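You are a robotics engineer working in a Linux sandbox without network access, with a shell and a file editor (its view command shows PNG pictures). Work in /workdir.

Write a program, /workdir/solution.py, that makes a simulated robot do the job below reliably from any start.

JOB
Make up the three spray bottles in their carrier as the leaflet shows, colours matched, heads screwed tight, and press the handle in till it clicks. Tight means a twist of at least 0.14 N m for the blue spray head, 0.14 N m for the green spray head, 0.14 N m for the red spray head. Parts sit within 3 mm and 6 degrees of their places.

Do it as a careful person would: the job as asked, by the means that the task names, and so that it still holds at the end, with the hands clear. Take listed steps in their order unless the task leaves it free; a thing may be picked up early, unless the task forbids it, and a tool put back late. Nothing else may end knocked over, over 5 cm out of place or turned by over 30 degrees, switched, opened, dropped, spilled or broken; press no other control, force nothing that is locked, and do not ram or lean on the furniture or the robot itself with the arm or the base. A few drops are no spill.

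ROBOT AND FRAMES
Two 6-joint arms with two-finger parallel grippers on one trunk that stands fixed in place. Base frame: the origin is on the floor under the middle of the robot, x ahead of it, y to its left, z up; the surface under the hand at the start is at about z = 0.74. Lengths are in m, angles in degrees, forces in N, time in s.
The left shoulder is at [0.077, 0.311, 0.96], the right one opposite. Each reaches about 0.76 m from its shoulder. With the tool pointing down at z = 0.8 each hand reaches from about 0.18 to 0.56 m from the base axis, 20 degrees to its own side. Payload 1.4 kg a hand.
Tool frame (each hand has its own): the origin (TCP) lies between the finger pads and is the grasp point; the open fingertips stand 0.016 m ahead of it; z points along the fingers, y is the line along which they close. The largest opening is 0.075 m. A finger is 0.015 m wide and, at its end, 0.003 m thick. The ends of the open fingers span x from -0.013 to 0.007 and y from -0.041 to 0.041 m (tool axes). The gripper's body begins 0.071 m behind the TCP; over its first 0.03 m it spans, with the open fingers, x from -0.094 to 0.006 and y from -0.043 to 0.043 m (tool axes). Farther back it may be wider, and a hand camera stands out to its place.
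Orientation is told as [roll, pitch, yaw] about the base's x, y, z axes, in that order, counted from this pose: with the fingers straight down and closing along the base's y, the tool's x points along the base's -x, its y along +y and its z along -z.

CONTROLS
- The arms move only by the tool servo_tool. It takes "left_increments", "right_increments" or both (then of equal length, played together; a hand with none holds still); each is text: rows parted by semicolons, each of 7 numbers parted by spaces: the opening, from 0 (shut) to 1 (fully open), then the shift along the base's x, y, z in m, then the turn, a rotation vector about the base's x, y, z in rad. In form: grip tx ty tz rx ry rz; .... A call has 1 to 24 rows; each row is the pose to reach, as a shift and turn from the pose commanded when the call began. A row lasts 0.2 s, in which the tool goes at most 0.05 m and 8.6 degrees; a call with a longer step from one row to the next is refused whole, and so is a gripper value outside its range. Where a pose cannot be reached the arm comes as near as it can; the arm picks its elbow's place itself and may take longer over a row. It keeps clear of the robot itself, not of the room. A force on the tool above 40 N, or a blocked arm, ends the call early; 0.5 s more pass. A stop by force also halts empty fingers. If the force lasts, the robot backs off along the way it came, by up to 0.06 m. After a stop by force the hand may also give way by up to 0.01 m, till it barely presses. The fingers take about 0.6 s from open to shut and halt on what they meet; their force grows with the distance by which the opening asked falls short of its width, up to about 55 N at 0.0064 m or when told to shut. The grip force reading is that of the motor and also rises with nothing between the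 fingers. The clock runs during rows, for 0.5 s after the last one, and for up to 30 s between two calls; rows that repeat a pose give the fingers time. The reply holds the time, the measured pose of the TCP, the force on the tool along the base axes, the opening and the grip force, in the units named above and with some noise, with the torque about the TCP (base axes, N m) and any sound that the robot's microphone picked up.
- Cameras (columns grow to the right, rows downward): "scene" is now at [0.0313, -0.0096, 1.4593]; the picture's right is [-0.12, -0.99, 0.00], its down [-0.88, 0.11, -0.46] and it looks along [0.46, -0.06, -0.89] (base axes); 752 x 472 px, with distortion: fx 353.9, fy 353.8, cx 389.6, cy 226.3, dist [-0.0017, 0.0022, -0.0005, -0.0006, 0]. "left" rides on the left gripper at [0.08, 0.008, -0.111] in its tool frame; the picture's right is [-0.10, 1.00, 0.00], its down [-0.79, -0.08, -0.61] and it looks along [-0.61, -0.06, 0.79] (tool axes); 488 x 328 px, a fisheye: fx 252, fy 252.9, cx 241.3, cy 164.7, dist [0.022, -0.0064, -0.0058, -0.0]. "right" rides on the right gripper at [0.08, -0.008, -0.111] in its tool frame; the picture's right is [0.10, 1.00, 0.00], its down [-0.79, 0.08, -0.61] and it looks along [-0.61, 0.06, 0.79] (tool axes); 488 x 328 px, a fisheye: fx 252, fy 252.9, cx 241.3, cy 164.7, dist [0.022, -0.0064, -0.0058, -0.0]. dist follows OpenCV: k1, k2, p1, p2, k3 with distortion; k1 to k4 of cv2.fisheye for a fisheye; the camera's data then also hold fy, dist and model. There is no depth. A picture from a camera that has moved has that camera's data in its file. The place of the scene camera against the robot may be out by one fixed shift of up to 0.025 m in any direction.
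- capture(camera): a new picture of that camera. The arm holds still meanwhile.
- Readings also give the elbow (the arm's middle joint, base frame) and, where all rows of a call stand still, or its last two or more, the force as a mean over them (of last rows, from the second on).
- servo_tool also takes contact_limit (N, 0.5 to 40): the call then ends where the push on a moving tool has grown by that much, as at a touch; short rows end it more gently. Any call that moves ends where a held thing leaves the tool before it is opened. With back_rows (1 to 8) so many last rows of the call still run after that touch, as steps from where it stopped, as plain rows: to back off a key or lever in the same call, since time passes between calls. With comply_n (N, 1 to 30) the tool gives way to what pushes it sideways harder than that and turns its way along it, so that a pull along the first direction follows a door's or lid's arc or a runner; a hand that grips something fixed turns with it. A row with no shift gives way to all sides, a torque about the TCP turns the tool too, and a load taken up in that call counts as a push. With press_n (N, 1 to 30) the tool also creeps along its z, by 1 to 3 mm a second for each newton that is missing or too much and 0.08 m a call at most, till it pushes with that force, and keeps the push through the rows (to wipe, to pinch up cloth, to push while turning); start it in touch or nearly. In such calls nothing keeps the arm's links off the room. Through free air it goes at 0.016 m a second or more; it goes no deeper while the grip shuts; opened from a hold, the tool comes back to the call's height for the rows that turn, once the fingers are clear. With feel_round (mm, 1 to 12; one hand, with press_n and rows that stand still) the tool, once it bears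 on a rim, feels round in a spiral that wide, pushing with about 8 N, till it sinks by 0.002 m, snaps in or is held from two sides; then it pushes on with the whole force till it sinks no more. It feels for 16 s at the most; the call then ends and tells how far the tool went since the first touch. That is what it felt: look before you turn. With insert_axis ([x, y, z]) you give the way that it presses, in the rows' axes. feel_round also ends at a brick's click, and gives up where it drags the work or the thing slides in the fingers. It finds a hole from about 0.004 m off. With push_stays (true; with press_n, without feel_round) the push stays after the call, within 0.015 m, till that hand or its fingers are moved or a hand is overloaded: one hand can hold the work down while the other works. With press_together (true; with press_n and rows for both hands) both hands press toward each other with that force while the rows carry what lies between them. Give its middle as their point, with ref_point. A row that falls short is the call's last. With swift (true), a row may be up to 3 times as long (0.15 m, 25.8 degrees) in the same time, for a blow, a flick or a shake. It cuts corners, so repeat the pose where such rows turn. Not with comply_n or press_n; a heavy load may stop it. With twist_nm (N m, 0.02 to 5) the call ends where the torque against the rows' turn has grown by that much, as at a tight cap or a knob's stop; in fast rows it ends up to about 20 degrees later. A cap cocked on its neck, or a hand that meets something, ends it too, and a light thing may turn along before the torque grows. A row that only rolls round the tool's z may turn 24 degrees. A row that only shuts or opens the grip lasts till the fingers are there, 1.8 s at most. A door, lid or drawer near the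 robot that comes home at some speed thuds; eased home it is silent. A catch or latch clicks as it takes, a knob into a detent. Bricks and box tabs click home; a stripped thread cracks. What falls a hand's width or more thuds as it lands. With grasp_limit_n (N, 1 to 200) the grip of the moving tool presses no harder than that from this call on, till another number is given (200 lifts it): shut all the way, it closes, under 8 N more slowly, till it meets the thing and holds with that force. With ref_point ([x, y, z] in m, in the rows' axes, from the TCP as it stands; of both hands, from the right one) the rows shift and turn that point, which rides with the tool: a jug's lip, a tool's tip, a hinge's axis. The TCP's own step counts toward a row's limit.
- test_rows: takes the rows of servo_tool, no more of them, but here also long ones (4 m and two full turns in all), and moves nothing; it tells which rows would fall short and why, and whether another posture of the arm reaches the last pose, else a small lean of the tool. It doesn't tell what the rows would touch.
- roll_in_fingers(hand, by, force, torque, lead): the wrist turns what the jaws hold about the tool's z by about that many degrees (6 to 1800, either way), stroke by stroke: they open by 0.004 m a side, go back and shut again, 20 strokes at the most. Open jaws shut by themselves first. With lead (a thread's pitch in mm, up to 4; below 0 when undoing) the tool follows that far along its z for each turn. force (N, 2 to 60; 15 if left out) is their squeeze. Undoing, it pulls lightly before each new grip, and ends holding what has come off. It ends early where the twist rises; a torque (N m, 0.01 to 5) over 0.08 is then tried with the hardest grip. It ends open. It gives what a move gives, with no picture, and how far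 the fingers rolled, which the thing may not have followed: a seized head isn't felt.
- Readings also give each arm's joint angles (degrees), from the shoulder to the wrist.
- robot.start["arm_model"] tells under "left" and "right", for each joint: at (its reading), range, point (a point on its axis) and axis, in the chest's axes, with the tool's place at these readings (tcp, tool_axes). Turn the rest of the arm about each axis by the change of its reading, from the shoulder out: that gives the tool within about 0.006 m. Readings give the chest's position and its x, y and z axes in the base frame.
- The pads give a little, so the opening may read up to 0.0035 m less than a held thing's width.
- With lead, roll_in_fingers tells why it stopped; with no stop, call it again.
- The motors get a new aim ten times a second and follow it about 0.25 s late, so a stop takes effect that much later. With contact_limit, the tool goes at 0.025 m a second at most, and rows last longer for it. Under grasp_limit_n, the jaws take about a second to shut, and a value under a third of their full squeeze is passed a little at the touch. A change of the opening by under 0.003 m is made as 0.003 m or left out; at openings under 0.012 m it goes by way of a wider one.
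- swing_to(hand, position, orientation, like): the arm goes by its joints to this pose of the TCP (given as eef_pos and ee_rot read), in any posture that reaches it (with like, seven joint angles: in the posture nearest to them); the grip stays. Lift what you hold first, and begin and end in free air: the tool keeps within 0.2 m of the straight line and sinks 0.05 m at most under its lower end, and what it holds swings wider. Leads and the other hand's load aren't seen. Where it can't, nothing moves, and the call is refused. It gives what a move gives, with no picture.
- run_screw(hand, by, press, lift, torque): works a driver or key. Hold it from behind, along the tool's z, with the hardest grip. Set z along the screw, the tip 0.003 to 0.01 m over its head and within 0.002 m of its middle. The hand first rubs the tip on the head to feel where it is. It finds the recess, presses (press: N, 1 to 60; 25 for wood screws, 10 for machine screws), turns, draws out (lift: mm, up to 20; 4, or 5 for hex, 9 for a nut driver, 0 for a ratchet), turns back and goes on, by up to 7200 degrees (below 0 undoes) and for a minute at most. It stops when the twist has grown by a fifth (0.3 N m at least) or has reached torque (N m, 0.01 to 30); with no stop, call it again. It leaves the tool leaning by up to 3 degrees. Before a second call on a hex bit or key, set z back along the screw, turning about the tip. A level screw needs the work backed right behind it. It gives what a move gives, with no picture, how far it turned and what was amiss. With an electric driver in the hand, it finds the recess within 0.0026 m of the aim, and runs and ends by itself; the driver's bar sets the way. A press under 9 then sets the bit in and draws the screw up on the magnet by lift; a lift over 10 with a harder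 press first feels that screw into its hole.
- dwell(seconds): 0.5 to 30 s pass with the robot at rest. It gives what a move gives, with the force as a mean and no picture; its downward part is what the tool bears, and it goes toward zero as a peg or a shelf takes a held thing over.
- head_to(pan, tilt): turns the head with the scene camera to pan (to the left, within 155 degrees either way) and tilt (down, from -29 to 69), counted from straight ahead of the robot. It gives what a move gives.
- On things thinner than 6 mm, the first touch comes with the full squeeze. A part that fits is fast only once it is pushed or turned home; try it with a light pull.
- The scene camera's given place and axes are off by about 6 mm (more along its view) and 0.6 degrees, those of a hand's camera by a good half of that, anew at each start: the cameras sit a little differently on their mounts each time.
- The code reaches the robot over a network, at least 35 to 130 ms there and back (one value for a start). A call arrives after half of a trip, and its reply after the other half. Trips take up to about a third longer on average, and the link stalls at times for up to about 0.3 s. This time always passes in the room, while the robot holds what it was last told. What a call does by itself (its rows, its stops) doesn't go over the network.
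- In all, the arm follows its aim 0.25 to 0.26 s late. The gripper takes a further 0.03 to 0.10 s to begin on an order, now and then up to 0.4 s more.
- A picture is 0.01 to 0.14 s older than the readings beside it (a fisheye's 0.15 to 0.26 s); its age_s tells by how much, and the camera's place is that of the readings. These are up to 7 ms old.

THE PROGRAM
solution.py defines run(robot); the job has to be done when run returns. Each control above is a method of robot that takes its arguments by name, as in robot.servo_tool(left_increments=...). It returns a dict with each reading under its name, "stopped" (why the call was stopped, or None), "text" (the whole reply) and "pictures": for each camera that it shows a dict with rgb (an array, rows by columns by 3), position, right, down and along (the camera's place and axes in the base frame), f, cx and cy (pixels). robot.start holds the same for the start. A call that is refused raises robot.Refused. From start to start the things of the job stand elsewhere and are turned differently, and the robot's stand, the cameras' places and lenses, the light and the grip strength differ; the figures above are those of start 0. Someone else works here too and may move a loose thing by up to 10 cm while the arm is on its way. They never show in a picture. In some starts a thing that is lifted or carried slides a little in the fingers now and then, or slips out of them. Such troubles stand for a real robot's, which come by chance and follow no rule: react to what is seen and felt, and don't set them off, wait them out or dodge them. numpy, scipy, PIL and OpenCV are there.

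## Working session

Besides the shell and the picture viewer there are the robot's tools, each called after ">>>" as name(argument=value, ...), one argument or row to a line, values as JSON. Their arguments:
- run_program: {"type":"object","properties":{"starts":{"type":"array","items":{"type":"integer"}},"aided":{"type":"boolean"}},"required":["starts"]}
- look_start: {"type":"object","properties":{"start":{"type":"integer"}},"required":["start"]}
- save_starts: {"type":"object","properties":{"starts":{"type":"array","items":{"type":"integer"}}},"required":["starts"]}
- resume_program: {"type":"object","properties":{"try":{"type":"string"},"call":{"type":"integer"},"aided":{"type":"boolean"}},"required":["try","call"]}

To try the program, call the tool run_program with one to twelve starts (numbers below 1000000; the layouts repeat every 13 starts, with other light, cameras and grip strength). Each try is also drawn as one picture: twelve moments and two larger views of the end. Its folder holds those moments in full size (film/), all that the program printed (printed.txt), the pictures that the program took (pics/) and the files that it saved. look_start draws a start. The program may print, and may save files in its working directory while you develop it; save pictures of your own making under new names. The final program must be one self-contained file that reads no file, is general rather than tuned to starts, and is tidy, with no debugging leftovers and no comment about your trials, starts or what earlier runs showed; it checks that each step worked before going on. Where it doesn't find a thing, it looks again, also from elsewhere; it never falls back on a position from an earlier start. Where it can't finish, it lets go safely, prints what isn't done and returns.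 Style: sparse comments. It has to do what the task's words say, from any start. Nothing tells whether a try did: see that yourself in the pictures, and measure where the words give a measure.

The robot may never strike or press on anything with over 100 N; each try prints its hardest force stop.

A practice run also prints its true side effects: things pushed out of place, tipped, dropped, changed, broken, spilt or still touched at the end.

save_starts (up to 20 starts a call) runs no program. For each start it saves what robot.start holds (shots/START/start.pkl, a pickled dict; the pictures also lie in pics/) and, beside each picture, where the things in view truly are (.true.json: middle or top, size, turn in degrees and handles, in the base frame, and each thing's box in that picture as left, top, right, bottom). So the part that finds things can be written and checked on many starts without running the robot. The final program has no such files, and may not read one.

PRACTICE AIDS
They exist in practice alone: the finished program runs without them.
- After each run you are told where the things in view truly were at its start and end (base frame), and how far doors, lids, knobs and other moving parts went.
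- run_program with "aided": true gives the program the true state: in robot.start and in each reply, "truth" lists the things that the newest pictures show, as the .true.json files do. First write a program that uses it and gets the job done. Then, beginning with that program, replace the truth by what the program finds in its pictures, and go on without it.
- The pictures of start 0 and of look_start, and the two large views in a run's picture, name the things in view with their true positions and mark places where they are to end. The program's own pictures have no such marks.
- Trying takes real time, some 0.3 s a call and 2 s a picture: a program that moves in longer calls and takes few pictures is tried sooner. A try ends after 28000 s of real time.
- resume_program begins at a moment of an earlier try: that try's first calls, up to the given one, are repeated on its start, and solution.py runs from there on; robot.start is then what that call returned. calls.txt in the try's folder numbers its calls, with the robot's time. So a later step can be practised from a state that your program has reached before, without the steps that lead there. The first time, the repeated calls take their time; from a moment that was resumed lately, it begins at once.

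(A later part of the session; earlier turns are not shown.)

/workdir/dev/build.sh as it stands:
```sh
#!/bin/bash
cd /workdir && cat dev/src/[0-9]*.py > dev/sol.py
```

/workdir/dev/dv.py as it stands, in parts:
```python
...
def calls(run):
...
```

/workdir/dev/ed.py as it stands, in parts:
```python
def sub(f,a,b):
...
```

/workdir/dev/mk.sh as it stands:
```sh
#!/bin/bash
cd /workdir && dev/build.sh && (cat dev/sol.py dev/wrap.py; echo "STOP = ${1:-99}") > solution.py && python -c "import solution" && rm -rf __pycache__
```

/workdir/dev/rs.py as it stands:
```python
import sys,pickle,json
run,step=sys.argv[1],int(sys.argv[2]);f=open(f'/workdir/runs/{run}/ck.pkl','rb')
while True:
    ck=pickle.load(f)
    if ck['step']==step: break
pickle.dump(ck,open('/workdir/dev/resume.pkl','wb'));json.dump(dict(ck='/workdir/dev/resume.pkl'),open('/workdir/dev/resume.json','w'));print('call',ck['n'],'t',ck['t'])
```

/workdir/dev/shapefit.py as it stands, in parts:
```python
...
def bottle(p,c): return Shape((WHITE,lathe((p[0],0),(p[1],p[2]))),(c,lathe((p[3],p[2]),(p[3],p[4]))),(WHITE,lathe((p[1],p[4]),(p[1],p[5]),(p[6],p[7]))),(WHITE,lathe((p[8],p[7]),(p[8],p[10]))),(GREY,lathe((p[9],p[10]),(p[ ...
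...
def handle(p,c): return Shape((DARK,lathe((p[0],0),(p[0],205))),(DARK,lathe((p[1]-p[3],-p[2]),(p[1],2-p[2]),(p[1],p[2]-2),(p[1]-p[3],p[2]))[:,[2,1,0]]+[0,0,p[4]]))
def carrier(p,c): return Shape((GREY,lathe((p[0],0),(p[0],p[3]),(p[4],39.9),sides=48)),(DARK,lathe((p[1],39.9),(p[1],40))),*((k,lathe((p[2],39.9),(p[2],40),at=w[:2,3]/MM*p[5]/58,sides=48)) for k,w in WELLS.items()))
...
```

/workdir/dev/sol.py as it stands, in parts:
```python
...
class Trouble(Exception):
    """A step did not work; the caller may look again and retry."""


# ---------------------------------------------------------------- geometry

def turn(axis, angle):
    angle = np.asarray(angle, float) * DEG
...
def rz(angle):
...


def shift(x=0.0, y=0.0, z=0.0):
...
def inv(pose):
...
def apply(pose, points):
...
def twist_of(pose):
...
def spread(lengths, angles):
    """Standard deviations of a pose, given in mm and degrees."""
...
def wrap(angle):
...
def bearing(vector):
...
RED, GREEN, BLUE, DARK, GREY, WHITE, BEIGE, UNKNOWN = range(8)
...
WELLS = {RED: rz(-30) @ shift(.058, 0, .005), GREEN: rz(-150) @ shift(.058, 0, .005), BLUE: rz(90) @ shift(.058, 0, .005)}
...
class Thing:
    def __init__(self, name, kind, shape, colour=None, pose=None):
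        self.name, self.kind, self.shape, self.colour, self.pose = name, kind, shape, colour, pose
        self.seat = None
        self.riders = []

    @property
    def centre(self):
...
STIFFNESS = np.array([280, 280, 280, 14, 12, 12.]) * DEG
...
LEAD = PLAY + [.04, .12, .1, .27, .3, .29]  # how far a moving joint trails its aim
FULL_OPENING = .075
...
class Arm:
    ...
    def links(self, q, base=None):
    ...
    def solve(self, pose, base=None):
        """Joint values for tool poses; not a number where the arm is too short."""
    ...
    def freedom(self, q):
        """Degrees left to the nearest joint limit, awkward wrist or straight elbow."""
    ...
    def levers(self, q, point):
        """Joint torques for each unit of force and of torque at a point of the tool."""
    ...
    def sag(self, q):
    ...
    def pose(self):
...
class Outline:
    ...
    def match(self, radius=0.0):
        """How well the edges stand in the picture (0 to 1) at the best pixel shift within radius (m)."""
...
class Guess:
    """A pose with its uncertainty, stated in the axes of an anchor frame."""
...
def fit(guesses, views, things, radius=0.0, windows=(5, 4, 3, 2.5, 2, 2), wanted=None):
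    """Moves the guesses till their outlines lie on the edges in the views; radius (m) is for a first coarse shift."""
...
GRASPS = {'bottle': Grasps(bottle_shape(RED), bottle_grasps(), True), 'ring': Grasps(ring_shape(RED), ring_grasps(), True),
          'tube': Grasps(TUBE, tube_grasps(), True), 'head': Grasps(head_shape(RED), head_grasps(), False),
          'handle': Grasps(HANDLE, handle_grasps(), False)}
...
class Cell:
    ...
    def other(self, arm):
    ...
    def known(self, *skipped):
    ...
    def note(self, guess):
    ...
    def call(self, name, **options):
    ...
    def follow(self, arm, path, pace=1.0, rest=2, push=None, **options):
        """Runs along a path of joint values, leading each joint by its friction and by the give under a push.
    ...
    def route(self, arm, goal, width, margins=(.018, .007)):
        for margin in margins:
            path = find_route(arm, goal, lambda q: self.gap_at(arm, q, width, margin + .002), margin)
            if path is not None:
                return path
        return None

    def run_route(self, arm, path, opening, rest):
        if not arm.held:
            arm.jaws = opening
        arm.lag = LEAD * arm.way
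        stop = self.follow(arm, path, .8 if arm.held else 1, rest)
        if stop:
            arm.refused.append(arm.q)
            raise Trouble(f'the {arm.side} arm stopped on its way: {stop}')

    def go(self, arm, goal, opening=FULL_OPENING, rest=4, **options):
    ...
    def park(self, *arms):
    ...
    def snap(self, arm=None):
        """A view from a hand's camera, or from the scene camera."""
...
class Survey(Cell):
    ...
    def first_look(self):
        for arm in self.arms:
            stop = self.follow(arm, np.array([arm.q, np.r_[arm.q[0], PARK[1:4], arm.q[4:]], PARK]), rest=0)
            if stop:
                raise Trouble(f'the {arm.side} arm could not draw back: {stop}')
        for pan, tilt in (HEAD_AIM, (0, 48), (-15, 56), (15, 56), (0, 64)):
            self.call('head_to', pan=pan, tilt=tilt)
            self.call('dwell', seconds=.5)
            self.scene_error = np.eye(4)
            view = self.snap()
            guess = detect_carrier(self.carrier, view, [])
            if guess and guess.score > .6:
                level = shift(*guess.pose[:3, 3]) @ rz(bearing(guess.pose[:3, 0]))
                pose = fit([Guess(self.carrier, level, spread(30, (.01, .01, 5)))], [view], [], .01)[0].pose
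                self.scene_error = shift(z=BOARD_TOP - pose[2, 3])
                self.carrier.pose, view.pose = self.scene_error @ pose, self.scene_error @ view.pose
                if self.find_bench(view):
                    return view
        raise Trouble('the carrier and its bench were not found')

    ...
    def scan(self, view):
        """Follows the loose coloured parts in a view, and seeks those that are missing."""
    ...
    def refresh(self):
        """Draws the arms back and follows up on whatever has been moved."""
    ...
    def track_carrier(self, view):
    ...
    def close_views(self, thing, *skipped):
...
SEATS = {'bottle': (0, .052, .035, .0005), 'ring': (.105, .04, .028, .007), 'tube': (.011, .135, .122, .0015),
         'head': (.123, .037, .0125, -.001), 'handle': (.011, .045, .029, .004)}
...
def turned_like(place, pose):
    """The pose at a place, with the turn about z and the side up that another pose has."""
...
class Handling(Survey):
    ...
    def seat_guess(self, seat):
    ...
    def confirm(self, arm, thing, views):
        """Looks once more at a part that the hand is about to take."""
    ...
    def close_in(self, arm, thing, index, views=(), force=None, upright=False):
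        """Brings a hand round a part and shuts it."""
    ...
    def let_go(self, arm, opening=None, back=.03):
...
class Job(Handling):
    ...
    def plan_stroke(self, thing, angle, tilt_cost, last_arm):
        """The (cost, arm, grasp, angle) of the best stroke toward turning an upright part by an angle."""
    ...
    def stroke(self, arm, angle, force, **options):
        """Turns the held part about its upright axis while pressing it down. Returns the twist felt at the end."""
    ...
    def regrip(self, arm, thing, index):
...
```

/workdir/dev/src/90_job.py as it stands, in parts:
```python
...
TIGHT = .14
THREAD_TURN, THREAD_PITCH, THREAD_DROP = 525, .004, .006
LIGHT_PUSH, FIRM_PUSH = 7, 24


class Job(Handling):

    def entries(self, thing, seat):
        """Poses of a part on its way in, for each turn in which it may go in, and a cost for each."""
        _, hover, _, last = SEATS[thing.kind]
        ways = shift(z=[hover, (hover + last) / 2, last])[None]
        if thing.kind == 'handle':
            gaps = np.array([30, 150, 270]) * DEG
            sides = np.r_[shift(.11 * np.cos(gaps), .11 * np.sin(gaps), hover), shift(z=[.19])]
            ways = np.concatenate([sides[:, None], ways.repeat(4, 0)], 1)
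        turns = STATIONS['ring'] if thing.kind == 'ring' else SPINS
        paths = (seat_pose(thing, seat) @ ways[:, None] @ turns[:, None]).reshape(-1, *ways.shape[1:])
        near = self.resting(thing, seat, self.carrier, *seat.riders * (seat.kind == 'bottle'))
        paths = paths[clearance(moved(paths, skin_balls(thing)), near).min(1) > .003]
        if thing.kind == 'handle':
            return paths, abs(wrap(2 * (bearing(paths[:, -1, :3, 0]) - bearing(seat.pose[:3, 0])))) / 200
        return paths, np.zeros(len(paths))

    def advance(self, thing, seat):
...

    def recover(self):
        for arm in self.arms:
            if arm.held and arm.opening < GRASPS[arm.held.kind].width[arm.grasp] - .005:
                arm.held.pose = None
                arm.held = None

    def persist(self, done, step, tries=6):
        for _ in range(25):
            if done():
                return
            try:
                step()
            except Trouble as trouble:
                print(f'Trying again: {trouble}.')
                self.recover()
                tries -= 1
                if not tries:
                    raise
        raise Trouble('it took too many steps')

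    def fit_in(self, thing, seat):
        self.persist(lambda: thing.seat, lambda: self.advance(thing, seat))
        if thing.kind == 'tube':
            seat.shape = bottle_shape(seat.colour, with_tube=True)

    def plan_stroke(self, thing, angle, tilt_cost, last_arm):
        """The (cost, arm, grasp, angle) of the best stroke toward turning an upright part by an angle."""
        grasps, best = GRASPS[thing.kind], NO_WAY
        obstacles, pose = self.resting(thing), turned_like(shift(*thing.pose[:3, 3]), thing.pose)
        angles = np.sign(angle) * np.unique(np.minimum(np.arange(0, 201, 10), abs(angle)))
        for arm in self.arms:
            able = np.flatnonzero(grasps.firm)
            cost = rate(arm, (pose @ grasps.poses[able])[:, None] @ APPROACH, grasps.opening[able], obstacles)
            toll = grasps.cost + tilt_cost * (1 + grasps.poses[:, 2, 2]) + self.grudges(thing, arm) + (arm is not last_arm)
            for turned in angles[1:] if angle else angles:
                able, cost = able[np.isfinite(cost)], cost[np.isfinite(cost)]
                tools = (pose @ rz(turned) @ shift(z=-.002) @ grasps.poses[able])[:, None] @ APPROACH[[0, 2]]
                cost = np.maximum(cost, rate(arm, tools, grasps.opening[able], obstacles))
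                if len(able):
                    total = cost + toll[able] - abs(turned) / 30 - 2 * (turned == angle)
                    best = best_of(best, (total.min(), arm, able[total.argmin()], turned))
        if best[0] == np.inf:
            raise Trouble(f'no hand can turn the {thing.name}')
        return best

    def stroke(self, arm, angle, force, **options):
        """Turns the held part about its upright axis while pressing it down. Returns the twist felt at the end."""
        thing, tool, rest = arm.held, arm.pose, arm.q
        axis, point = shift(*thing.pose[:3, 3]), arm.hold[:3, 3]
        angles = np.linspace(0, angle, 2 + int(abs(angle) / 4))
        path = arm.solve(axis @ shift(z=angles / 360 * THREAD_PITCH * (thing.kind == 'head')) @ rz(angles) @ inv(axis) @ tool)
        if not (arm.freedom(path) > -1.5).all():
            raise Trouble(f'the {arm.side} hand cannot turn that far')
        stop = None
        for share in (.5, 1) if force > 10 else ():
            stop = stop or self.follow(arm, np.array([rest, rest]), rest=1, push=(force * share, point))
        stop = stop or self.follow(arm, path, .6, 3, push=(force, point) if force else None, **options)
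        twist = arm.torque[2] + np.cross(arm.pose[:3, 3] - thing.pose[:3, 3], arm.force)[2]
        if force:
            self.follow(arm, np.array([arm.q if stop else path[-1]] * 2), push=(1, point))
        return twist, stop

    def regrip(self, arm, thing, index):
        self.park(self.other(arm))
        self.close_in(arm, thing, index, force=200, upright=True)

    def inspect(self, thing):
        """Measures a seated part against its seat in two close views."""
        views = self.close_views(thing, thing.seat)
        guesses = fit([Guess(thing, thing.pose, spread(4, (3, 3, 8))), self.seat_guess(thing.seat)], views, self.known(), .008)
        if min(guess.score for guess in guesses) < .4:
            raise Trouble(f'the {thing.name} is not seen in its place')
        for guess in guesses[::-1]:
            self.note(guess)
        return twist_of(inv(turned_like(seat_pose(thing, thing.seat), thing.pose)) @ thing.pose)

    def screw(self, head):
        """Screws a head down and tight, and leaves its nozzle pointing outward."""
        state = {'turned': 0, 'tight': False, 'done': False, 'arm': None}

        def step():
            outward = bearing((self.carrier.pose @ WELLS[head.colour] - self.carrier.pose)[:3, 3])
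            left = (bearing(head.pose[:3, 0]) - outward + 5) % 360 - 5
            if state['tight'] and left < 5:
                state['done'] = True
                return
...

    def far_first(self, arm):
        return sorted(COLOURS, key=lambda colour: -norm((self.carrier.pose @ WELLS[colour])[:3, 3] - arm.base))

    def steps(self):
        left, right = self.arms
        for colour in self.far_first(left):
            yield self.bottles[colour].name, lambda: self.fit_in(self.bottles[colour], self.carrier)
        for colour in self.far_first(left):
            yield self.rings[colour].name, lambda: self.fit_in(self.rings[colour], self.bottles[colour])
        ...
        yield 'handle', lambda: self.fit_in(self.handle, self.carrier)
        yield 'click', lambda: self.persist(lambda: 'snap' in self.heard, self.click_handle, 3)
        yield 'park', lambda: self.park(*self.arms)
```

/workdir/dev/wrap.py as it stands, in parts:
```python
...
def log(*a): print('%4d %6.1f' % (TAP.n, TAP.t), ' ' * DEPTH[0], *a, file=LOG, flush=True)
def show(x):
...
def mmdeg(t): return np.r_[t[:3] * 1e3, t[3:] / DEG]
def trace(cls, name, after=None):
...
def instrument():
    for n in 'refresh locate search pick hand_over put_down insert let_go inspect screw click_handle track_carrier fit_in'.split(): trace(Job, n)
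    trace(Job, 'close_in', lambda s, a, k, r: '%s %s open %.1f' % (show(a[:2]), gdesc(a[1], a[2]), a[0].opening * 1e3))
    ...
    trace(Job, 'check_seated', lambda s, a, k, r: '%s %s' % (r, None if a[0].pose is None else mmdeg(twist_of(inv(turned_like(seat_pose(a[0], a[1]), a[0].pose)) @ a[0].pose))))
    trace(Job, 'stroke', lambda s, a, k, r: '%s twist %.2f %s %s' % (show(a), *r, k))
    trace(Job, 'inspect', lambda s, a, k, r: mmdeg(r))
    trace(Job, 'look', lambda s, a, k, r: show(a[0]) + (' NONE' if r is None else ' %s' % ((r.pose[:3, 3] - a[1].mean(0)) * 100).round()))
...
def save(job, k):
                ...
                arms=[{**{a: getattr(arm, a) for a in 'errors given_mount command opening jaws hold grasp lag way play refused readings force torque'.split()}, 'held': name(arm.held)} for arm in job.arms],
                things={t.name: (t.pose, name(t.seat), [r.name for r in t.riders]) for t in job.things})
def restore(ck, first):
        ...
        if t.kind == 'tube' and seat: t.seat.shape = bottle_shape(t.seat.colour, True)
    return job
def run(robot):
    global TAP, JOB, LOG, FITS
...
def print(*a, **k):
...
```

```bash
cd /workdir/dev; cat dv.py | head -60; cat > q10.py <<'E'
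from dv import *
st,L=calls('030_start2')
np.set_printoptions(precision=2)
for n in list(range(481,488))+list(range(494,501))+[516,517,518,519]:
    name,k,r=L[n-401]
    if name!='servo_tool': continue
    rows=k['left_increments'].split(';')
    print(n,len(rows),rows[-1],'|',r['t'],r['left_eef_pos'],r['left_ee_rot'],r['left_force'],r['left_ft_torque'],r['left_joint angles'])
print(L[484-401][2].keys())
E
python q10.py; tail -5 ../runs/030_start2/calls.txt | cut -c1-300
```

```text
import sys,time,pickle,json;sys.path.insert(0,'/workdir/dev')
from sol import *
from util import montage,shots
np.set_printoptions(precision=3,suppress=True,linewidth=170)
def tpose(t):
    n=t['name'];c=np.array(t['centre']);h=t['size'][2]/2
    if 'carrier' in n: return shift(*c)@rz(t['yaw'])@shift(z=-.02)
    if t['tilt']<2 and 'head' in n: return shift(*c)@rz(t['yaw']+180)@shift(-.009,0,-h)
    if t['tilt']<2: return shift(*c)@rz(t['yaw'])@shift(z=-h)
    return None
def draw(view,items,others=(),zoom=2,crop=None,edges=False):
    im=cv2.resize(view.rgb,None,fx=zoom,fy=zoom,interpolation=cv2.INTER_CUBIC);P=[]
    for shape,pose in items:
        o=Outline(view,shape,pose,[x for x in list(items)+list(others) if x[1] is not pose]);P+=list(o.pixels)
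        for p,c in zip(o.pixels,o.channel): cv2.circle(im,tuple(((p+.5)*zoom*8-4).astype(int).tolist()),8,[(0,255,255),(255,0,255),(255,255,0),(255,128,0),(0,0,255)][c],-1,cv2.LINE_AA,3)
    if crop and len(P):
        c=((np.min(P,0)+np.max(P,0))/2*zoom).astype(int);im=cv2.getRectSubPix(im,(crop,crop),tuple(map(float,c)))
    return im
def calls(run):
    f=open(f'/workdir/runs/{run}/calls.pkl','rb');st=pickle.load(f);L=[]
    while True:
        try: L.append(pickle.load(f))
        except Exception: return st,L
def pic(p): return {**p,'rgb':cv2.imdecode(p['rgb'],1)}
def odd(r): return {k:v for k,v in r.items() if v and not k.startswith(('left_','right_','chest','head pan')) and k not in('t','truth','pictures') and 'allow' not in k}
def rows(k): return [(h,np.array([[float(x) for x in r.split()] for r in k[h+'_increments'].split(';')])) for h in('left','right') if h+'_increments' in k][0]
481 4  0.00000 0.00000 -0.00000 0.00000 -0.00000 -0.00000 0.00000 | 913.5 [0.4573, 0.0052, 0.9329] [-1.7, -22.1, -14.2] [1.7, -1.9, 0.4] [-0.02, -0.02, 0.0] [37.0, 41.3, 0.0, 59.3, 58.2, 96.8, 21.2]
482 2  0.00000 -0.00983 0.00655 -0.01516 0.03542 0.05894 0.00028 | 914.4 [0.4572, 0.006, 0.9298] [-1.8, -21.7, -14.2] [1.0, -2.2, 12.7] [0.17, 0.03, 0.03] [36.9, 41.4, 0.0, 59.8, 58.0, 96.5, 21.1]
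483 2  0.00000 -0.00997 0.00672 -0.01465 0.03796 0.05646 -0.00113 | 915.4 [0.4552, 0.0075, 0.9248] [-1.4, -20.7, -14.4] [-1.2, -0.2, 23.0] [0.18, -0.04, -0.02] [36.8, 42.1, 0.0, 59.5, 58.6, 96.4, 21.0]
484 16  0.00000 -0.00057 0.00121 -0.00166 -0.04652 0.03932 -0.86457 | 918.7 [0.4568, 0.0021, 0.9301] [-0.7, -22.4, -48.6] [1.0, -1.2, 9.3] [0.07, 0.0, -0.01] [36.1, 41.6, 0.0, 59.5, 57.1, 84.6, -11.6]
485 3  0.00000 -0.00137 -0.00013 -0.00160 0.00414 0.00489 -0.00189 | 919.8 [0.4563, 0.0017, 0.9298] [-0.7, -22.5, -48.6] [-1.4, 1.1, 6.6] [0.05, -0.07, 0.0] [36.2, 41.5, 0.0, 59.8, 56.9, 84.6, -11.5]
486 2  0.53333 0.00000 -0.00000 -0.00000 -0.00000 -0.00000 -0.00000 | 922.2 [0.457, 0.0009, 0.9321] [-0.7, -22.8, -48.6] [-0.7, 0.1, -1.0] [0.0, -0.02, -0.02] [36.2, 41.3, 0.0, 59.7, 56.9, 84.5, -11.5]
487 7  0.53333 -0.00548 0.00817 0.03282 -0.01121 -0.00739 -0.00277 | 924.2 [0.4479, 0.012, 0.9531] [-1.1, -21.4, -48.1] [-0.5, 0.9, -0.1] [0.01, 0.0, 0.02] [35.8, 39.4, 0.0, 57.7, 62.2, 84.5, -11.6]
494 4  0.00000 -0.00000 -0.00000 0.00000 -0.00000 -0.00000 0.00000 | 933.5 [0.454, -0.0018, 0.9324] [-0.3, -32.4, -48.5] [1.8, -0.5, 0.7] [-0.01, -0.03, 0.02] [36.1, 30.9, 0.0, 79.0, 38.3, 83.1, -10.6]
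495 2  0.00000 -0.01584 0.01344 -0.02165 0.07071 0.08350 0.00462 | 934.5 [0.4527, -0.0006, 0.9286] [-0.3, -32.1, -48.4] [0.6, -0.1, 13.9] [0.05, 0.16, -0.02] [36.0, 30.9, 0.0, 79.7, 37.9, 83.1, -10.5]
496 2  0.00000 -0.01680 0.01415 -0.01893 0.07087 0.08292 0.00390 | 935.4 [0.4502, 0.0021, 0.9214] [-0.6, -30.8, -48.2] [-1.2, -0.5, 24.2] [0.05, 0.14, -0.01] [36.0, 31.5, 0.0, 80.0, 38.4, 83.2, -10.6]
497 16  0.00000 0.01882 -0.00229 0.00305 -0.05743 -0.00081 -0.87024 | 936.6 [0.4557, -0.0021, 0.929] [-0.7, -32.8, -53.2] [0.1, 0.7, 11.3] [0.15, 0.06, -0.03] [35.3, 31.6, 0.0, 78.6, 38.4, 79.8, -15.3]
498 3  0.00000 -0.00187 0.00037 -0.00160 0.00588 0.00635 -0.00139 | 937.8 [0.455, -0.0029, 0.9296] [-0.6, -32.9, -53.3] [-1.8, 1.2, 9.7] [0.06, 0.03, -0.04] [35.4, 31.6, 0.0, 78.8, 38.3, 79.8, -15.2]
499 2  0.53333 0.00000 0.00000 0.00000 -0.00000 -0.00000 0.00000 | 939.6 [0.4553, -0.0032, 0.9316] [-0.7, -33.2, -53.3] [0.0, -0.8, -0.3] [0.0, -0.03, 0.05] [35.4, 31.3, 0.0, 78.8, 38.2, 79.6, -15.2]
500 7  0.53333 -0.00898 0.01375 0.02670 -0.00090 0.00102 -0.00474 | 941.5 [0.4411, 0.0182, 0.9421] [-0.6, -32.9, -53.4] [0.3, -0.1, -0.3] [0.01, -0.04, 0.01] [34.1, 25.8, 0.0, 84.6, 38.4, 79.1, -16.4]
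516 2  0.00000 -0.02171 0.01947 -0.03599 0.08469 0.08818 0.00147 | 966.5 [0.4464, 0.0058, 0.9036] [-0.5, -31.3, -54.0] [-2.4, 3.1, 24.1] [-0.02, 0.03, -0.05] [35.3, 31.2, 0.0, 84.7, 34.3, 79.9, -16.2]
517 2  0.00000 -0.01746 0.01566 -0.01710 0.07581 0.08081 0.00515 | 967.7 [0.4501, 0.0024, 0.9128] [-0.1, -33.1, -54.3] [-4.2, 4.4, 15.8] [0.13, 0.12, 0.0] [35.3, 30.3, 0.0, 84.6, 33.5, 79.7, -16.1]
518 3  0.00000 -0.00205 0.00053 -0.00214 0.00693 0.00771 -0.00128 | 968.8 [0.4499, 0.002, 0.9127] [0.0, -33.0, -54.4] [-2.7, 3.7, 14.9] [0.13, 0.09, -0.03] [35.4, 30.3, 0.0, 84.5, 33.5, 79.8, -16.1]
519 2  0.53333 0.00000 -0.00000 0.00000 -0.00000 -0.00000 0.00000 | 971.0 [0.4512, 0.0024, 0.9167] [0.4, -33.5, -54.4] [-0.5, 0.1, 0.3] [-0.01, -0.01, 0.02] [35.3, 30.0, 0.0, 84.4, 33.6, 79.9, -16.1]
dict_keys(['stopped', 't', 'left_eef_pos', 'left_ee_rot', 'left_force', 'left_ft_torque', 'left_opening', 'left_grip_force', 'left_joint angles', 'left_elbow', 'right_eef_pos', 'right_ee_rot', 'right_force', 'right_ft_torque', 'right_opening', 'right_grip_force', 'right_joint angles', 'right_elbow', "left joints allow a turn about the tool's z of", 'chest position', 'chest axes', 'head pan, tilt', 'stopped in row 10 (left hand)', 'truth', 'pictures'])
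519 971.0 s servo_tool
520 973.0 s servo_tool
521 973.0 s capture
522 975.0 s servo_tool
523 975.1 s capture
```

```bash
cd /workdir/dev; cat ed.py; cat > p1.py <<'E'
from ed import sub
sub('60', """            arm.lag, arm.way = np.zeros(6), np.zeros(6)
            return stop
""", """            arm.lag, arm.way = np.zeros(6), np.zeros(6)
            if push:
                strain = arm.levers(arm.q, np.zeros(3)) @ np.r_[arm.force, arm.torque] / STIFFNESS
                arm.command = arm.links(arm.readings - strain, arm.base)[5]
            return stop
""")
sub('60', """        arm.lag = LEAD * arm.way
        stop =""", """        arm.lag = LEAD * arm.way
        arm.command = arm.links(arm.readings + arm.play + arm.lag, arm.base)[5]
        stop =""")
sub('40', """    data = [(arm, readings + arm.sag(readings), inv(camera) @ guess.pose, np.linalg.cholesky(np.linalg.inv(guess.covariance)).T)
""", """    data = [(arm, readings + arm.sag(readings), inv(camera) @ guess.pose,
             np.linalg.cholesky(np.linalg.inv(guess.covariance + np.diag(spread(.3, .08) ** 2))).T)
""")
sub('80', """    def confirm(self, arm, thing, views):
        \"\"\"Looks once more at a part that the hand is about to take.\"\"\"
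""", """    def confirm(self, arm, thing, views):
        \"\"\"Looks once more at a part that the hand is about to take.\"\"\"
        sigma = spread((2.5, 2.5, 1.2), (.5, .5, 6)) if thing.seat else spread(2.5, 1.5)
""")
sub('80', "Guess(thing, thing.pose, spread(2.5, 1.5), shift(*thing.centre))", "Guess(thing, thing.pose, sigma, shift(*thing.centre))")
sub('90', """        self.park(self.other(arm))
        self.close_in(arm, thing, index, force=200, upright=True)
""", """        self.park(self.other(arm))
        self.close_in(arm, thing, index, force=200, upright=True)

    def stand_up(self, thing, height):
        \"\"\"Notes that a part which was let go stands upright in the carrier again.\"\"\"
        place = self.carrier.pose @ (WELLS[thing.colour] if thing.kind == 'head' else np.eye(4))
        thing.pose = turned_like(place @ shift(z=height), thing.pose)
""")
E
python p1.py; cat > e5.py <<'E'
def experiment(job):
    head = job.heads[BLUE]; turned = 0; arm = None
    def rel():
        t = {x['name']: x for x in job.call('capture', camera='scene')['truth']}; h, b = t['blue spray head'], t['blue spray bottle']
        log('rel', wrap(h['yaw'] - b['yaw']), 'bottle', b['yaw'], b['tilt'], 'carrier', t['bottle carrier']['yaw'], t['bottle carrier']['centre'], h)
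    def one(angle, push, **k):
        nonlocal arm
        _, arm, index, angle = job.plan_stroke(head, angle, 2, arm)
        job.regrip(arm, head, index); job.stroke(arm, angle, push, **k); job.let_go(arm); job.stand_up(head, .123 - min(.006, (turned - angle) / 90000)); rel(); return angle
    while turned < 490: turned -= one(turned - 490, 5)
    for push, tw in ((24, .14), (24, .18), (24, .22), (24, .26), (30, .22), (30, .26), (30, .3), (30, .35)):
        one(-60, push, twist_nm=tw)
    for push, tw in ((30, .08), (30, .11), (30, .14), (30, .17), (30, .2)):
        one(25, push, twist_nm=tw)
E
./build.sh; cat sol.py wrap.py e5.py > ../solution.py; python rs.py 029_start2 10
```

```text
def sub(f,a,b):
    import glob
    f=glob.glob('/workdir/dev/src/%s*'%f)[0] if not f.endswith('.py') or f[0].isdigit() else '/workdir/dev/'+f
    s=open(f).read(); assert s.count(a)==1,(f,a,s.count(a)); open(f,'w').write(s.replace(a,b))
call 400 t 741.3
```

>>> resume_program(
  try="029_start2",
  call=400,
  aided=true,
)

```text
start 2: the program ran to its end; ended at 1133 s after 243 calls; force stops 0; side effects: none; picture: runs/031_start2/film.png
truly, at the start (base frame, m): bottle carrier middle [0.394, 0.008, 0.769], turned -88.0 degrees; blue spray bottle middle [0.336, 0.415, 0.815], turned 97.0 degrees; blue neck ring middle [0.333, 0.314, 0.754], turned -27.0 degrees; dip tube middle [0.527, 0.339, 0.823], turned -90.0 degrees; green spray bottle middle [0.613, 0.348, 0.815], turned 100.0 degrees; green neck ring middle [0.346, 0.241, 0.754], turned 35.0 degrees; dip tube middle [0.528, 0.279, 0.822], turned -90.0 degrees; red spray bottle middle [0.439, 0.161, 0.815], turned -44.0 degrees; red neck ring middle [0.466, 0.429, 0.752], turned -109.0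 degrees; dip tube middle [0.528, 0.219, 0.822], turned -90.0 degrees; blue spray head middle [0.416, -0.274, 0.768], turned 86.0 degrees; green spray head middle [0.37, -0.152, 0.791], turned 0.0 degrees; red spray head middle [0.353, -0.373, 0.761], turned -45.0 degrees; carrying handle middle [0.526, -0.191, 0.864], turned -90.0 degrees; drying rack middle [0.381, -0.227, 0.759], turned -90.0 degrees; brown carton right bottom flap middle [0.334, 0.72, 0.744], turned to -0.0 degrees (shut 90.0, open 0.0)
truly, at the end (base frame, m): bottle carrier middle [0.394, 0.008, 0.769], turned -88.0 degrees; blue spray bottle middle [0.451, 0.011, 0.82], turned 17.0 degrees; blue neck ring middle [0.452, 0.011, 0.864], turned -103.0 degrees; dip tube middle [0.364, 0.058, 0.833], turned -134.0 degrees; green spray bottle middle [0.363, 0.058, 0.82], turned 35.0 degrees; green neck ring middle [0.363, 0.057, 0.864], turned 166.0 degrees; dip tube middle [0.367, -0.043, 0.833], turned -139.0 degrees; red spray bottle middle [0.367, -0.043, 0.82], turned -72.0 degrees; red neck ring middle [0.367, -0.043, 0.864], turned -17.0 degrees; blue spray head middle [0.45, 0.022, 0.905], turned -83.0 degrees; green spray head middle [0.37, -0.152, 0.791], turned 0.0 degrees; red spray head middle [0.353, -0.373, 0.761], turned -45.0 degrees; carrying handle middle [0.526, -0.191, 0.864], turned -90.0 degrees; beige work board middle [0.53, 0.029, 0.744], turned -90.0 degrees; spray bottle leaflet middle [0.693, 0.06, 0.882], turned -90.0 degrees; handle stand middle [0.526, -0.191, 0.764], turned -90.0 degrees
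truly, parts that move: brown carton right bottom flap turns from 90 (shut) to 0 (open) degrees: -0 at the start, -0 to -0 on the way, -0 at the end; brown carton back bottom flap turns from 90 (shut) to 0 (open) degrees: 0 at the start, 0 to 0 on the way, 0 at the end
```

```bash
cd /workdir; grep -E 'stroke|rel|!!' runs/031_start2/log.txt | cut -c1-200 | sed 's/the commanded pose.*//; s/{.name.*//' ; grep rel runs/031_start2/log.txt | tail -1; tail -3 runs/031_start2/printed.txt; grep -A2 let_go runs/031_start2/log.txt | grep slide
```

```text
 409  760.2  stroke (L,-40,5) twist 0.04 None {}
 412  763.3  rel 37.0 bottle 46.0 0 carrier -88.0 [0.394, 0.008, 0.769] 
 422  788.4  stroke (R,-110,5) twist 0.00 None {}
 425  791.5  rel -70.0 bottle 43.0 0 carrier -88.0 [0.394, 0.008, 0.769] 
 436  815.8  stroke (L,-70,5) twist 0.01 None {}
 439  818.9  rel -136.0 bottle 39.0 0 carrier -88.0 [0.394, 0.008, 0.769] 
 450  845.0  stroke (R,-110,5) twist 0.02 None {}
 453  848.1  rel 115.0 bottle 38.0 0 carrier -88.0 [0.394, 0.008, 0.769] 
 461  869.4  stroke (L,-80,5) twist 0.02 None {}
 464  872.5  rel 37.0 bottle 36.0 0 carrier -88.0 [0.394, 0.008, 0.769] 
 471  893.3  stroke (R,-80,5) twist 0.04 None {}
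 474  896.4  rel -41.0 bottle 34.0 0 carrier -88.0 [0.394, 0.008, 0.769] 
 484  920.1   !! servo_tool {'stopped': 'stopped in row 15 (left hand): the torque grew by the amount asked; 
 485  921.2  stroke (L,-60,24) twist 0.00 stopped in row 15 (left hand): the torque grew by the amount asked; 
 488  924.3  rel -93.0 bottle 30.0 0 carrier -88.0 [0.394, 0.008, 0.769] 
 496  935.7   !! servo_tool {'stopped': 'stopped in row 3 (left hand): the torque grew by the amount asked; 
 497  936.8  stroke (L,-60,24) twist 0.03 stopped in row 3 (left hand): the torque grew by the amount asked; 
 500  939.7  rel -96.0 bottle 30.0 0 carrier -88.0 [0.394, 0.008, 0.769] 
 508  950.2   !! servo_tool {'stopped': 'stopped in row 3 (left hand): the torque grew by the amount asked; 
 509  951.4  stroke (L,-60,24) twist -0.07 stopped in row 3 (left hand): the torque grew by the amount asked; 
 512  954.3  rel -100.0 bottle 31.0 0 carrier -88.0 [0.394, 0.008, 0.769] 
 523  969.8   !! servo_tool {'stopped': 'stopped in row 4 (left hand): the torque grew by the amount asked; 
 524  971.0  stroke (L,-60,24) twist 0.01 stopped in row 4 (left hand): the torque grew by the amount asked; 
 527  973.8  rel -105.0 bottle 29.0 0 carrier -88.0 [0.394, 0.008, 0.769] 
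 537  994.5   !! servo_tool {'stopped': 'stopped in row 3 (right hand): the torque grew by the amount asked; 
 538  995.7  stroke (R,-60,30) twist -0.03 stopped in row 3 (right hand): the torque grew by the amount asked; 
 541  998.8  rel -106.0 bottle 27.0 0 carrier -88.0 [0.394, 0.008, 0.769] 
 549 1010.0   !! servo_tool {'stopped': 'stopped in row 3 (right hand): the torque grew by the amount asked; 
 550 1011.1  stroke (R,-60,30) twist -0.10 stopped in row 3 (right hand): the torque grew by the amount asked; 
 553 1014.2  rel -105.0 bottle 22.0 0 carrier -88.0 [0.394, 0.008, 0.769] 
 561 1025.2   !! servo_tool {'stopped': 'stopped in row 3 (right hand): the torque grew by the amount asked; 
 562 1026.4  stroke (R,-60,30) twist -0.03 stopped in row 3 (right hand): the torque grew by the amount asked; 
 565 1029.5  rel -106.0 bottle 19.0 1 carrier -88.0 [0.394, 0.008, 0.769] 
 574 1041.6   !! servo_tool {'stopped': 'stopped in row 3 (right hand): the torque grew by the amount asked; 
 575 1042.7  stroke (R,-60,30) twist -0.02 stopped in row 3 (right hand): the torque grew by the amount asked; 
 578 1045.8  rel -106.0 bottle 16.0 0 carrier -88.0 [0.394, 0.008, 0.769] 
 590 1067.5   !! servo_tool {'stopped': 'stopped in row 2 (left hand): the torque grew by the amount asked; 
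 591 1068.7  stroke (L,25,30) twist 0.06 stopped in row 2 (left hand): the torque grew by the amount asked; 
 594 1072.2  rel -105.0 bottle 15.0 0 carrier -88.0 [0.394, 0.008, 0.769] 
 602 1082.6   !! servo_tool {'stopped': 'stopped in row 3 (left hand): the torque grew by the amount asked; 
 603 1083.8  stroke (L,25,30) twist 0.04 stopped in row 3 (left hand): the torque grew by the amount asked; 
 606 1086.9  rel -104.0 bottle 17.0 1 carrier -88.0 [0.394, 0.008, 0.769] 
 614 1097.7   !! servo_tool {'stopped': 'stopped in row 3 (left hand): the torque grew by the amount asked; 
 615 1098.8  stroke (L,25,30) twist 0.04 stopped in row 3 (left hand): the torque grew by the amount asked; 
 618 1101.9  rel -103.0 bottle 17.0 1 carrier -88.0 [0.394, 0.008, 0.769] 
 627 1113.6   !! servo_tool {'stopped': 'stopped in row 3 (left hand): the torque grew by the amount asked; 
 628 1114.7  stroke (L,25,30) twist 0.07 stopped in row 3 (left hand): the torque grew by the amount asked; 
 631 1117.8  rel -101.0 bottle 17.0 2 carrier -88.0 [0.394, 0.008, 0.769] 
 639 1128.3   !! servo_tool {'stopped': 'stopped in row 3 (left hand): the torque grew by the amount asked; 
 640 1129.7  stroke (L,25,30) twist 0.07 stopped in row 3 (left hand): the torque grew by the amount asked; 
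 643 1133.2  rel -100.0 bottle 17.0 0 carrier -88.0 [0.394, 0.008, 0.769] 
 643 1133.2  rel -100.0 bottle 17.0 0 carrier -88.0 [0.394, 0.008, 0.769] {'name': 'blue spray head', 'centre': [0.45, 0.022, 0.905], 'size': [0.084, 0.034, 0.068], 'yaw': -83.0, 'tilt': 0, 'foot_top_z': [0.872, 0.939]}
 411  763.3   slide L miss [-0.1 -1.1  1.4 -0.3 -0.1 -0.2] F [-0.9  0.  -0.5] 
 424  791.5   slide R miss [ 1.8  0.7  2.7  0.4 -0.  -0. ] F [-1.1 -1.9 -0.8] 
 438  818.9   slide L miss [ 0.8 -1.4 -0.4  0.2  0.  -0.2] F [-0.3 -0.3 -0.4] 
 452  848.1   slide R miss [-0.1 -0.2 -1.8  0.   0.4  0.2] F [ 0.1  0.3 -0.4] 
 463  872.5   slide L miss [ 0.1 -0.4 -0.2 -0.3 -0.1 -0.1] F [-2.   0.9 -0.8] 
 473  896.4   slide R miss [-0.1 -0.5  0.5  0.4  0.2 -0.1] F [-0.7 -0.8 -0.8] 
 487  924.3   slide L miss [ 6.1 -4.5  3.  -1.3 -1.5 -0. ] F [-0.3  0.  -0.7] 
 499  939.7   slide L miss [ 0.3  1.3  2.5  0.2 -0.2  0.3] F [ 0.5 -0.6 -0.6] 
 511  954.3   slide L miss [ 3.2  1.6  4.2  0.2 -0.9  0.2] F [ 1.4 -0.6 -0.4] 
 526  973.8   slide L miss [-0.1 -6.5  4.1 -1.7 -0.3 -0. ] F [-0.1 -0.1 -0.5] 
 540  998.8   slide R miss [-3.6 -2.3  0.7 -0.5  0.9  0.1] F [ 1.4  0.6 -0.2] 
 552 1014.2   slide R miss [-6.2 -2.2  4.  -0.6  1.2  0.2] F [-1.  -0.3 -0.1] 
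 564 1029.5   slide R miss [-4.3 -2.6 -1.7 -0.9  0.9  0.6] F [ 0.1  0.4 -0.6] 
 577 1045.8   slide R miss [-2.8 -0.2  1.6 -0.1  1.   0.6] F [-0.5  0.1 -0.7] 
 593 1072.2   slide L miss [-8.7  3.6 -0.7  0.9  2.2  0.1] F [ 0.5 -0.5 -0.3] 
 605 1086.9   slide L miss [-7.8  5.8  0.1  1.4  1.6  0.3] F [-0.4 -0.3 -1. ] 
 617 1101.9   slide L miss [-5.5  3.   0.5  0.7  1.4 -0.2] F [ 0.  -0.7 -0.3] 
 630 1117.8   slide L miss [-8.6  0.4  0.   0.3  2.2 -0.3] F [-0.1 -0.3 -0.5] 
 642 1133.2   slide L miss [-6.   2.6 -0.3  0.9  1.2  0.2] F [-0.3 -0.1 -0.9] 
```

```bash
cd /workdir/dev; grep -h heard ../runs/029*/log.txt | cut -c1-150; cat lay.py; python - <<'E'
import re
s=open('src/90_job.py').read()
a=s.index("    def recover(self):"); b=s.index("    def fit_in(")
s=s[:a]+'''    def recover(self):
        """Takes stock after a step has failed."""
        self.call('dwell', seconds=.5)
        for arm in self.arms:
            if arm.held and arm.opening < GRASPS[arm.held.kind].width[arm.grasp] - .005:
                arm.held.pose, arm.held = None, None
            elif arm.held and arm.held.seat:
                self.let_go(arm)
        self.check_carrier(self.snap())
        self.refresh()

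    def persist(self, done, step, tries=7):
        failed = False
        for _ in range(30):
            try:
                if failed:
                    self.recover()
                    failed = False
                if done():
                    return
                step()
            except Trouble as trouble:
                failed, tries = True, tries - 1
                if not tries:
                    raise
                print(f'Trying again: {trouble}.')
        raise Trouble('it took too many steps')

'''+s[b:]
a=s.index("    def stroke(self"); b=s.index("    def far_first(")
s=s[:a]+'''    def stroke(self, arm, angle, force, **options):
        """Turns the held part about its upright axis while pressing it down. Returns whether the twist stopped it."""
        thing, tool, rest = arm.held, arm.pose, arm.q
        axis, point = shift(*thing.pose[:3, 3]), arm.hold[:3, 3]
        angles = np.linspace(0, angle, 2 + int(abs(angle) / 4))
        path = arm.solve(axis @ shift(z=angles / 360 * THREAD_PITCH * (thing.kind == 'head')) @ rz(angles) @ inv(axis) @ tool)
        if not (arm.freedom(path) > -1.5).all():
            raise Trouble(f'the {arm.side} hand cannot turn that far')
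        stop = None
        for share in (.5, 1) if force > 10 else ():
            stop = stop or self.follow(arm, np.array([rest, rest]), rest=1, push=(force * share, point))
        stop = stop or self.follow(arm, path, .6, 3, push=(force, point) if force else None, **options)
        if force:
            self.follow(arm, np.array([arm.q if stop else path[-1]] * 2), push=(1, point))
        return 'torque' in (stop or '')

    def regrip(self, arm, thing, index):
        self.park(self.other(arm))
        self.close_in(arm, thing, index, force=200, upright=True)
        self.last_arm = arm

    def stand_up(self, thing, height):
        """Notes that a part which was let go stands upright in the carrier again."""
        place = self.carrier.pose @ (WELLS[thing.colour] if thing.kind == 'head' else np.eye(4))
        thing.pose = turned_like(place @ shift(z=height), thing.pose)

    def inspect(self, thing):
        """Measures a seated part and the carrier in two close views. Returns its pose in the carrier's frame."""
        views = self.close_views(thing, thing.seat)
        guesses = fit([self.seat_guess(self.carrier), Guess(thing, thing.pose, spread(4, (3, 3, 8)))], views, self.known(), .008)
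        if min(guess.score for guess in guesses) < .4:
            raise Trouble(f'the {thing.name} is not seen in its place')
        for guess in guesses:
            self.note(guess)
        return inv(self.carrier.pose) @ thing.pose

    def turn_head(self, head, angle, force, **options):
        """One stroke on a head toward an angle. Returns whether the twist stopped it."""
        _, arm, index, angle = self.plan_stroke(head, angle, 3 if force > LIGHT_PUSH else 1)
        self.regrip(arm, head, index)
        before = bearing(head.pose[:3, 0])
        stalled = self.stroke(arm, angle, force, **options)
        head.turned -= angle + wrap(bearing(head.pose[:3, 0]) - before - angle)
        self.let_go(arm)
        self.stand_up(head, SEATS['head'][0] - THREAD_DROP * min(1, head.turned / THREAD_TURN))
        return stalled

    def screw_on(self, head):
        """One stroke toward a tight head. It counts as tight when it is down and has twice stood more than the twist asked."""
        left = THREAD_TURN - head.turned
        if left > 110:
            self.turn_head(head, 40 - left, LIGHT_PUSH)
            return
        force, twist = (FIRM_PUSH, TIGHT + .11) if left > -130 else (FIRM_PUSH + 6, TIGHT + .04)
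        head.stalls = head.stalls + 1 if self.turn_head(head, -max(left, 0) - 45, force, twist_nm=twist) else 0
        if head.stalls >= 2 or left < -130:
            risen = (inv(WELLS[head.colour]) @ self.inspect(head))[2, 3] - SEATS['head'][0] + THREAD_DROP
            head.tight = head.stalls >= 2 and risen < .0022
            if risen >= .0022:
                head.turned, head.stalls = THREAD_TURN * (1 - min(1, risen / THREAD_DROP)), 0
                self.turn_head(head, 60, LIGHT_PUSH)
                raise Trouble(f'the {head.name} has not gone down its thread')

    def off_outward(self, head):
        """How far a head has to turn clockwise for its nozzle to point outward; a little too far counts as below 0."""
        outward = bearing((self.carrier.pose @ WELLS[head.colour] - self.carrier.pose)[:3, 3])
        return (bearing(head.pose[:3, 0]) - outward + 25) % 360 - 25

    def point_outward(self, head):
        """One stroke that turns a tight head together with its bottle."""
        left = self.off_outward(head)
        self.turn_head(head, -left, 0, twist_nm=TIGHT if left > 0 else TIGHT / 2)
        if abs(self.off_outward(head)) < 4:
            self.inspect(head)

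    def screw(self, head):
        self.persist(lambda: head.tight, lambda: self.screw_on(head))
        self.persist(lambda: abs(self.off_outward(head)) < 4, lambda: self.point_outward(head))

    def off_square(self):
        return wrap(2 * (bearing(self.carrier.pose[:3, 0]) - bearing(self.handle.pose[:3, 0]))) / 2

    def press_handle(self):
        """Turns the handle's bar toward the way that the leaflet shows and, once it is there, presses it home."""
        left = self.off_square()
        _, arm, index, angle = self.plan_stroke(self.handle, left, 2)
        self.regrip(arm, self.handle, index)
        self.stroke(arm, angle + wrap(2 * (self.off_square() - left)) / 2, 0)
        if angle == left:
            self.heard = ''
            rest, point = np.array([arm.q] * 2), apply(arm.hold, np.array([0, 0, .21]))[0]
            for force in (8, 14, 20, 26, 32, 37):
                stop = self.follow(arm, rest, rest=3, push=(force, point))
                self.handle.tight = 'snap' in self.heard
                if stop or self.handle.tight:
                    break
            self.follow(arm, np.array([arm.q] * 2) if stop else rest, push=(1, point))
        self.let_go(arm)
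        self.stand_up(self.handle, SEATS['handle'][0])
        if angle == left and not self.handle.tight:
            raise Trouble('the handle did not click')

'''+s[b:]
s=s.replace("def plan_stroke(self, thing, angle, tilt_cost, last_arm):","def plan_stroke(self, thing, angle, tilt_cost):").replace("(arm is not last_arm)","(arm is not self.last_arm)")
s=s.replace("self.persist(lambda: 'snap' in self.heard, self.click_handle, 3)","self.persist(lambda: self.handle.tight, self.press_handle, 4)")
s=s.replace("THREAD_TURN, THREAD_PITCH, THREAD_DROP = 525, .004, .006\nLIGHT_PUSH, FIRM_PUSH = 7, 24","THREAD_TURN, THREAD_PITCH, THREAD_DROP = 550, .004, .006\nLIGHT_PUSH, FIRM_PUSH = 6, 27")
s=s.replace("class Job(Handling):\n","class Job(Handling):\n    last_arm = None\n")
s=s.replace("""        return paths, np.zeros(len(paths))
""","""        if thing.kind == 'head':
            outward = bearing((self.carrier.pose @ WELLS[thing.colour] - self.carrier.pose)[:3, 3])
            return paths, (bearing(paths[:, -1, :3, 0]) - outward - THREAD_TURN - 35) % 360 / 300
        return paths, np.zeros(len(paths))
""")
open('src/90_job.py','w').write(s)
E
cat > p1.py <<'E'
from ed import sub
sub('20', "        self.riders = []\n", "        self.riders = []\n        self.turned, self.stalls, self.tight = 0, 0, False\n")
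sub('70', """        view = self.snap()
        if self.outline(self.carrier, view).match(.008)[0] < .45:
            self.track_carrier(view)
        self.scan(view)
""", """        view = self.snap()
        self.check_carrier(view)
        self.scan(view)

    def check_carrier(self, view):
        outline = self.outline(self.carrier, view)
        if outline.share > .1 and outline.match(.008)[0] < .55 * outline.trust:
            self.track_carrier(view)
""")
sub('60', """                    if path is not None:
                        self.run_route(arm, path, FULL_OPENING, 4)
                        return self.snap(arm)
""", """                    if path is not None:
                        try:
                            self.run_route(arm, path, FULL_OPENING, 4)
                            return self.snap(arm)
                        except OutOfBounds:
                            failures += 1
""")
sub('60', """            arm.refused.append(arm.q)
            raise Trouble(f'the {arm.side} arm stopped on its way: {stop}')
""", """            arm.refused.append(arm.q)
            raise (OutOfBounds if 'out of reach' in stop else Trouble)(f'the {arm.side} arm stopped on its way: {stop}')
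""")
sub('10', """    \"\"\"A step did not work; the caller may look again and retry.\"\"\"
""", """    \"\"\"A step did not work; the caller may look again and retry.\"\"\"


class OutOfBounds(Trouble):
    \"\"\"The controller would not take the arm along a route.\"\"\"
""")
sub('wrap.py', "'%s twist %.2f %s %s' % (show(a), *r, k)", "'%s %s %s' % (show(a), r, k)")
sub('wrap.py', "trace(Job, 'inspect', lambda s, a, k, r: mmdeg(r))", "trace(Job, 'inspect', lambda s, a, k, r: '%s off %.1f' % (mmdeg(twist_of(inv(WELLS[a[0].colour] @ shift(z=.117)) @ r))[:3], s.off_outward(a[0])) if a[0].kind == 'head' else mmdeg(twist_of(r)))")
sub('wrap.py', "let_go inspect screw click_handle track_carrier fit_in", "let_go screw press_handle track_carrier fit_in recover")
sub('wrap.py', "things={t.name: (t.pose, name(t.seat), [r.name for r in t.riders]) for t in job.things})", "things={t.name: (t.pose, name(t.seat), [r.name for r in t.riders]) for t in job.things}, extra={t.name: (t.turned, t.stalls, t.tight) for t in job.things})")
sub('wrap.py', "    return job\n", "    for n, e in ck.get('extra', {}).items(): by[n].turned, by[n].stalls, by[n].tight = e\n    return job\n")
E
python p1.py; grep -h '!!' ../runs/029*/log.txt | cut -c1-330
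```

```text
from dv import *
def layout(s):
    st=pickle.load(open(f'/workdir/shots/{s}/start.pkl','rb'));T={t['name']:t for c in ('scene','left','right') for t in json.load(open(f'/workdir/shots/{s}/pics/000_{c}.true.json'))['things']}
    T.setdefault('blue spray head',dict(name='blue spray head',centre=[.72,-.15,.763],yaw=0,tilt=98,size=[0,0,.068]));T.setdefault('red neck ring',dict(name='ring',centre=[.37,.15,.754],yaw=0,tilt=0,size=[0,0,.011]))
    class R: start=st
    j=Job(R);h=T['carrying handle'];j.bench=shift(*h['centre'][:2],BOARD_TOP)@rz(h['yaw']+90)@shift(.005,.22)
    for f in j.fixtures: f.pose=j.bench
    for t,p in zip(j.tubes+[j.handle],TUBE_PLACES+[HANDLE_PLACE]): t.pose=j.bench@p
    j.carrier.pose=tpose(T['bottle carrier'])
    p=st['pictures']['scene'];v=View(p,picture_pose(p),SCENE_VIEW_NOISE,np.vstack([a.balls(a.q,.075) for a in j.arms]))
    for t in j.coloured:
        tt=T[t.name.replace(' ',' neck ' if t.kind=='ring' else ' spray ')];t.pose=tpose(tt)
        if t.pose is None:
            C=[shift(*tt['centre'])@R@shift(*-t.shape.centre) for R in ([rz(tt['yaw']+180)@rx(k*tt['tilt']) for k in (1,-1)] if t.kind=='head' else [rz(tt['yaw']+k)@ry(90) for k in (0,180)] if t.kind=='bottle' else [np.eye(4)])]
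            t.pose=max(C,key=lambda c:Outline(v,t.shape,c,[]).match(.04)[0])
            if t.kind=='ring': t.pose[2,3]=.749
    if s==4: j.heads[BLUE].pose=shift(.702,-.064,.763)@rz(44)@rx(-98)@shift(*-j.heads[BLUE].shape.centre)
    for a in j.arms: a.readings=PARK.copy()
    return j
def desc(G,i):
    p=G.poses[i];return 'w%.0f t%.0f'%(G.width[i]*1e3,math.degrees(math.acos(-p[2,2]))*(1 if p[2,0]<=0 else -1))
if __name__=='__main__':
  print({k:len(g.poses) for k,g in GRASPS.items()})
  for s in map(int,sys.argv[1:]):
    j=layout(s);out=[];t0=time.time()
    order=sorted(COLOURS,key=lambda c:-norm((j.carrier.pose@WELLS[c])[:2,3]-j.arms[0].base[:2]))
    order2=sorted(COLOURS,key=lambda c:-norm((j.carrier.pose@WELLS[c])[:2,3]-j.arms[1].base[:2]))
    steps=[(j.bottles[c],j.carrier) for c in order]+[(j.rings[c],j.bottles[c]) for c in order]+[(t,j.bottles[c]) for t,c in zip(j.tubes,order)]+[(j.heads[c],j.bottles[c]) for c in order2]+[(j.handle,j.carrier)]
    for t,seat in steps:
        P=Plan(j,t,*j.entries(t,seat));c,arm,i=P.pick();G=P.grasps
        if c==np.inf: out.append(f'{t.name[0]}{t.kind[:2]} FAIL pick{[round(P.pick_costs(a,t.pose).min(),1) for a in j.arms]} place{[round(P.placing[a].min(),1) for a in j.arms]}')
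        else:
            d=f'{t.name[0]}{t.kind[:2]} {c:.1f}{arm.side[0].upper()} {desc(G,i)}'
            o=P.onward(arm,G.poses[i],i)
            d+={'insert':'','put down':' PUT'}.get(o[1],'') if o[1]!='hand over' else '>'+desc(G,o[3])
            out.append(d)
        t.pose=seat_pose(t,seat)@(rz(bearing(WELLS[t.colour][:3,3])-bearing((inv(j.carrier.pose)@seat.pose)[:3,0]))@shift(z=-.006) if t.kind=='head' else np.eye(4));t.seat=seat;seat.riders.append(t)
    print(s,'%.0fs'%(time.time()-t0),' | '.join(out).replace('np.float64',''))
 205  373.4     !! servo_tool {'right hand out of reach, approached as far as the arm can': "row 9 (row 9: the arm would meet the robot's body; short by 0.009 m and 2.0 degrees)"}
```

```bash
cd /workdir/dev; ./mk.sh; python -m pyflakes sol.py 2>&1 | head; sed -n '/^def run/,$p' wrap.py | head -5; df -h /workdir | tail -1; du -sh ../runs; free -m
```

```text
python3.13: No module named pyflakes
def run(robot):
    global TAP, JOB, LOG, FITS
    TAP = Tap(robot); LOG = open('log.txt', 'w'); FITS = open('fits.pkl', 'wb'); instrument(); t0 = time.time(); first = 0
    res = json.load(open('/workdir/dev/resume.json')) if robot.start.get('t', 1) != 0 else None
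    cks = open('ck.pkl', 'wb')
/dev/vda        252G  3.2G   78G   4% /
1.4G	../runs
               total        used        free      shared  buff/cache   available
Mem:            3984         371        3529          13         309        3613
Swap:              0           0           0
```

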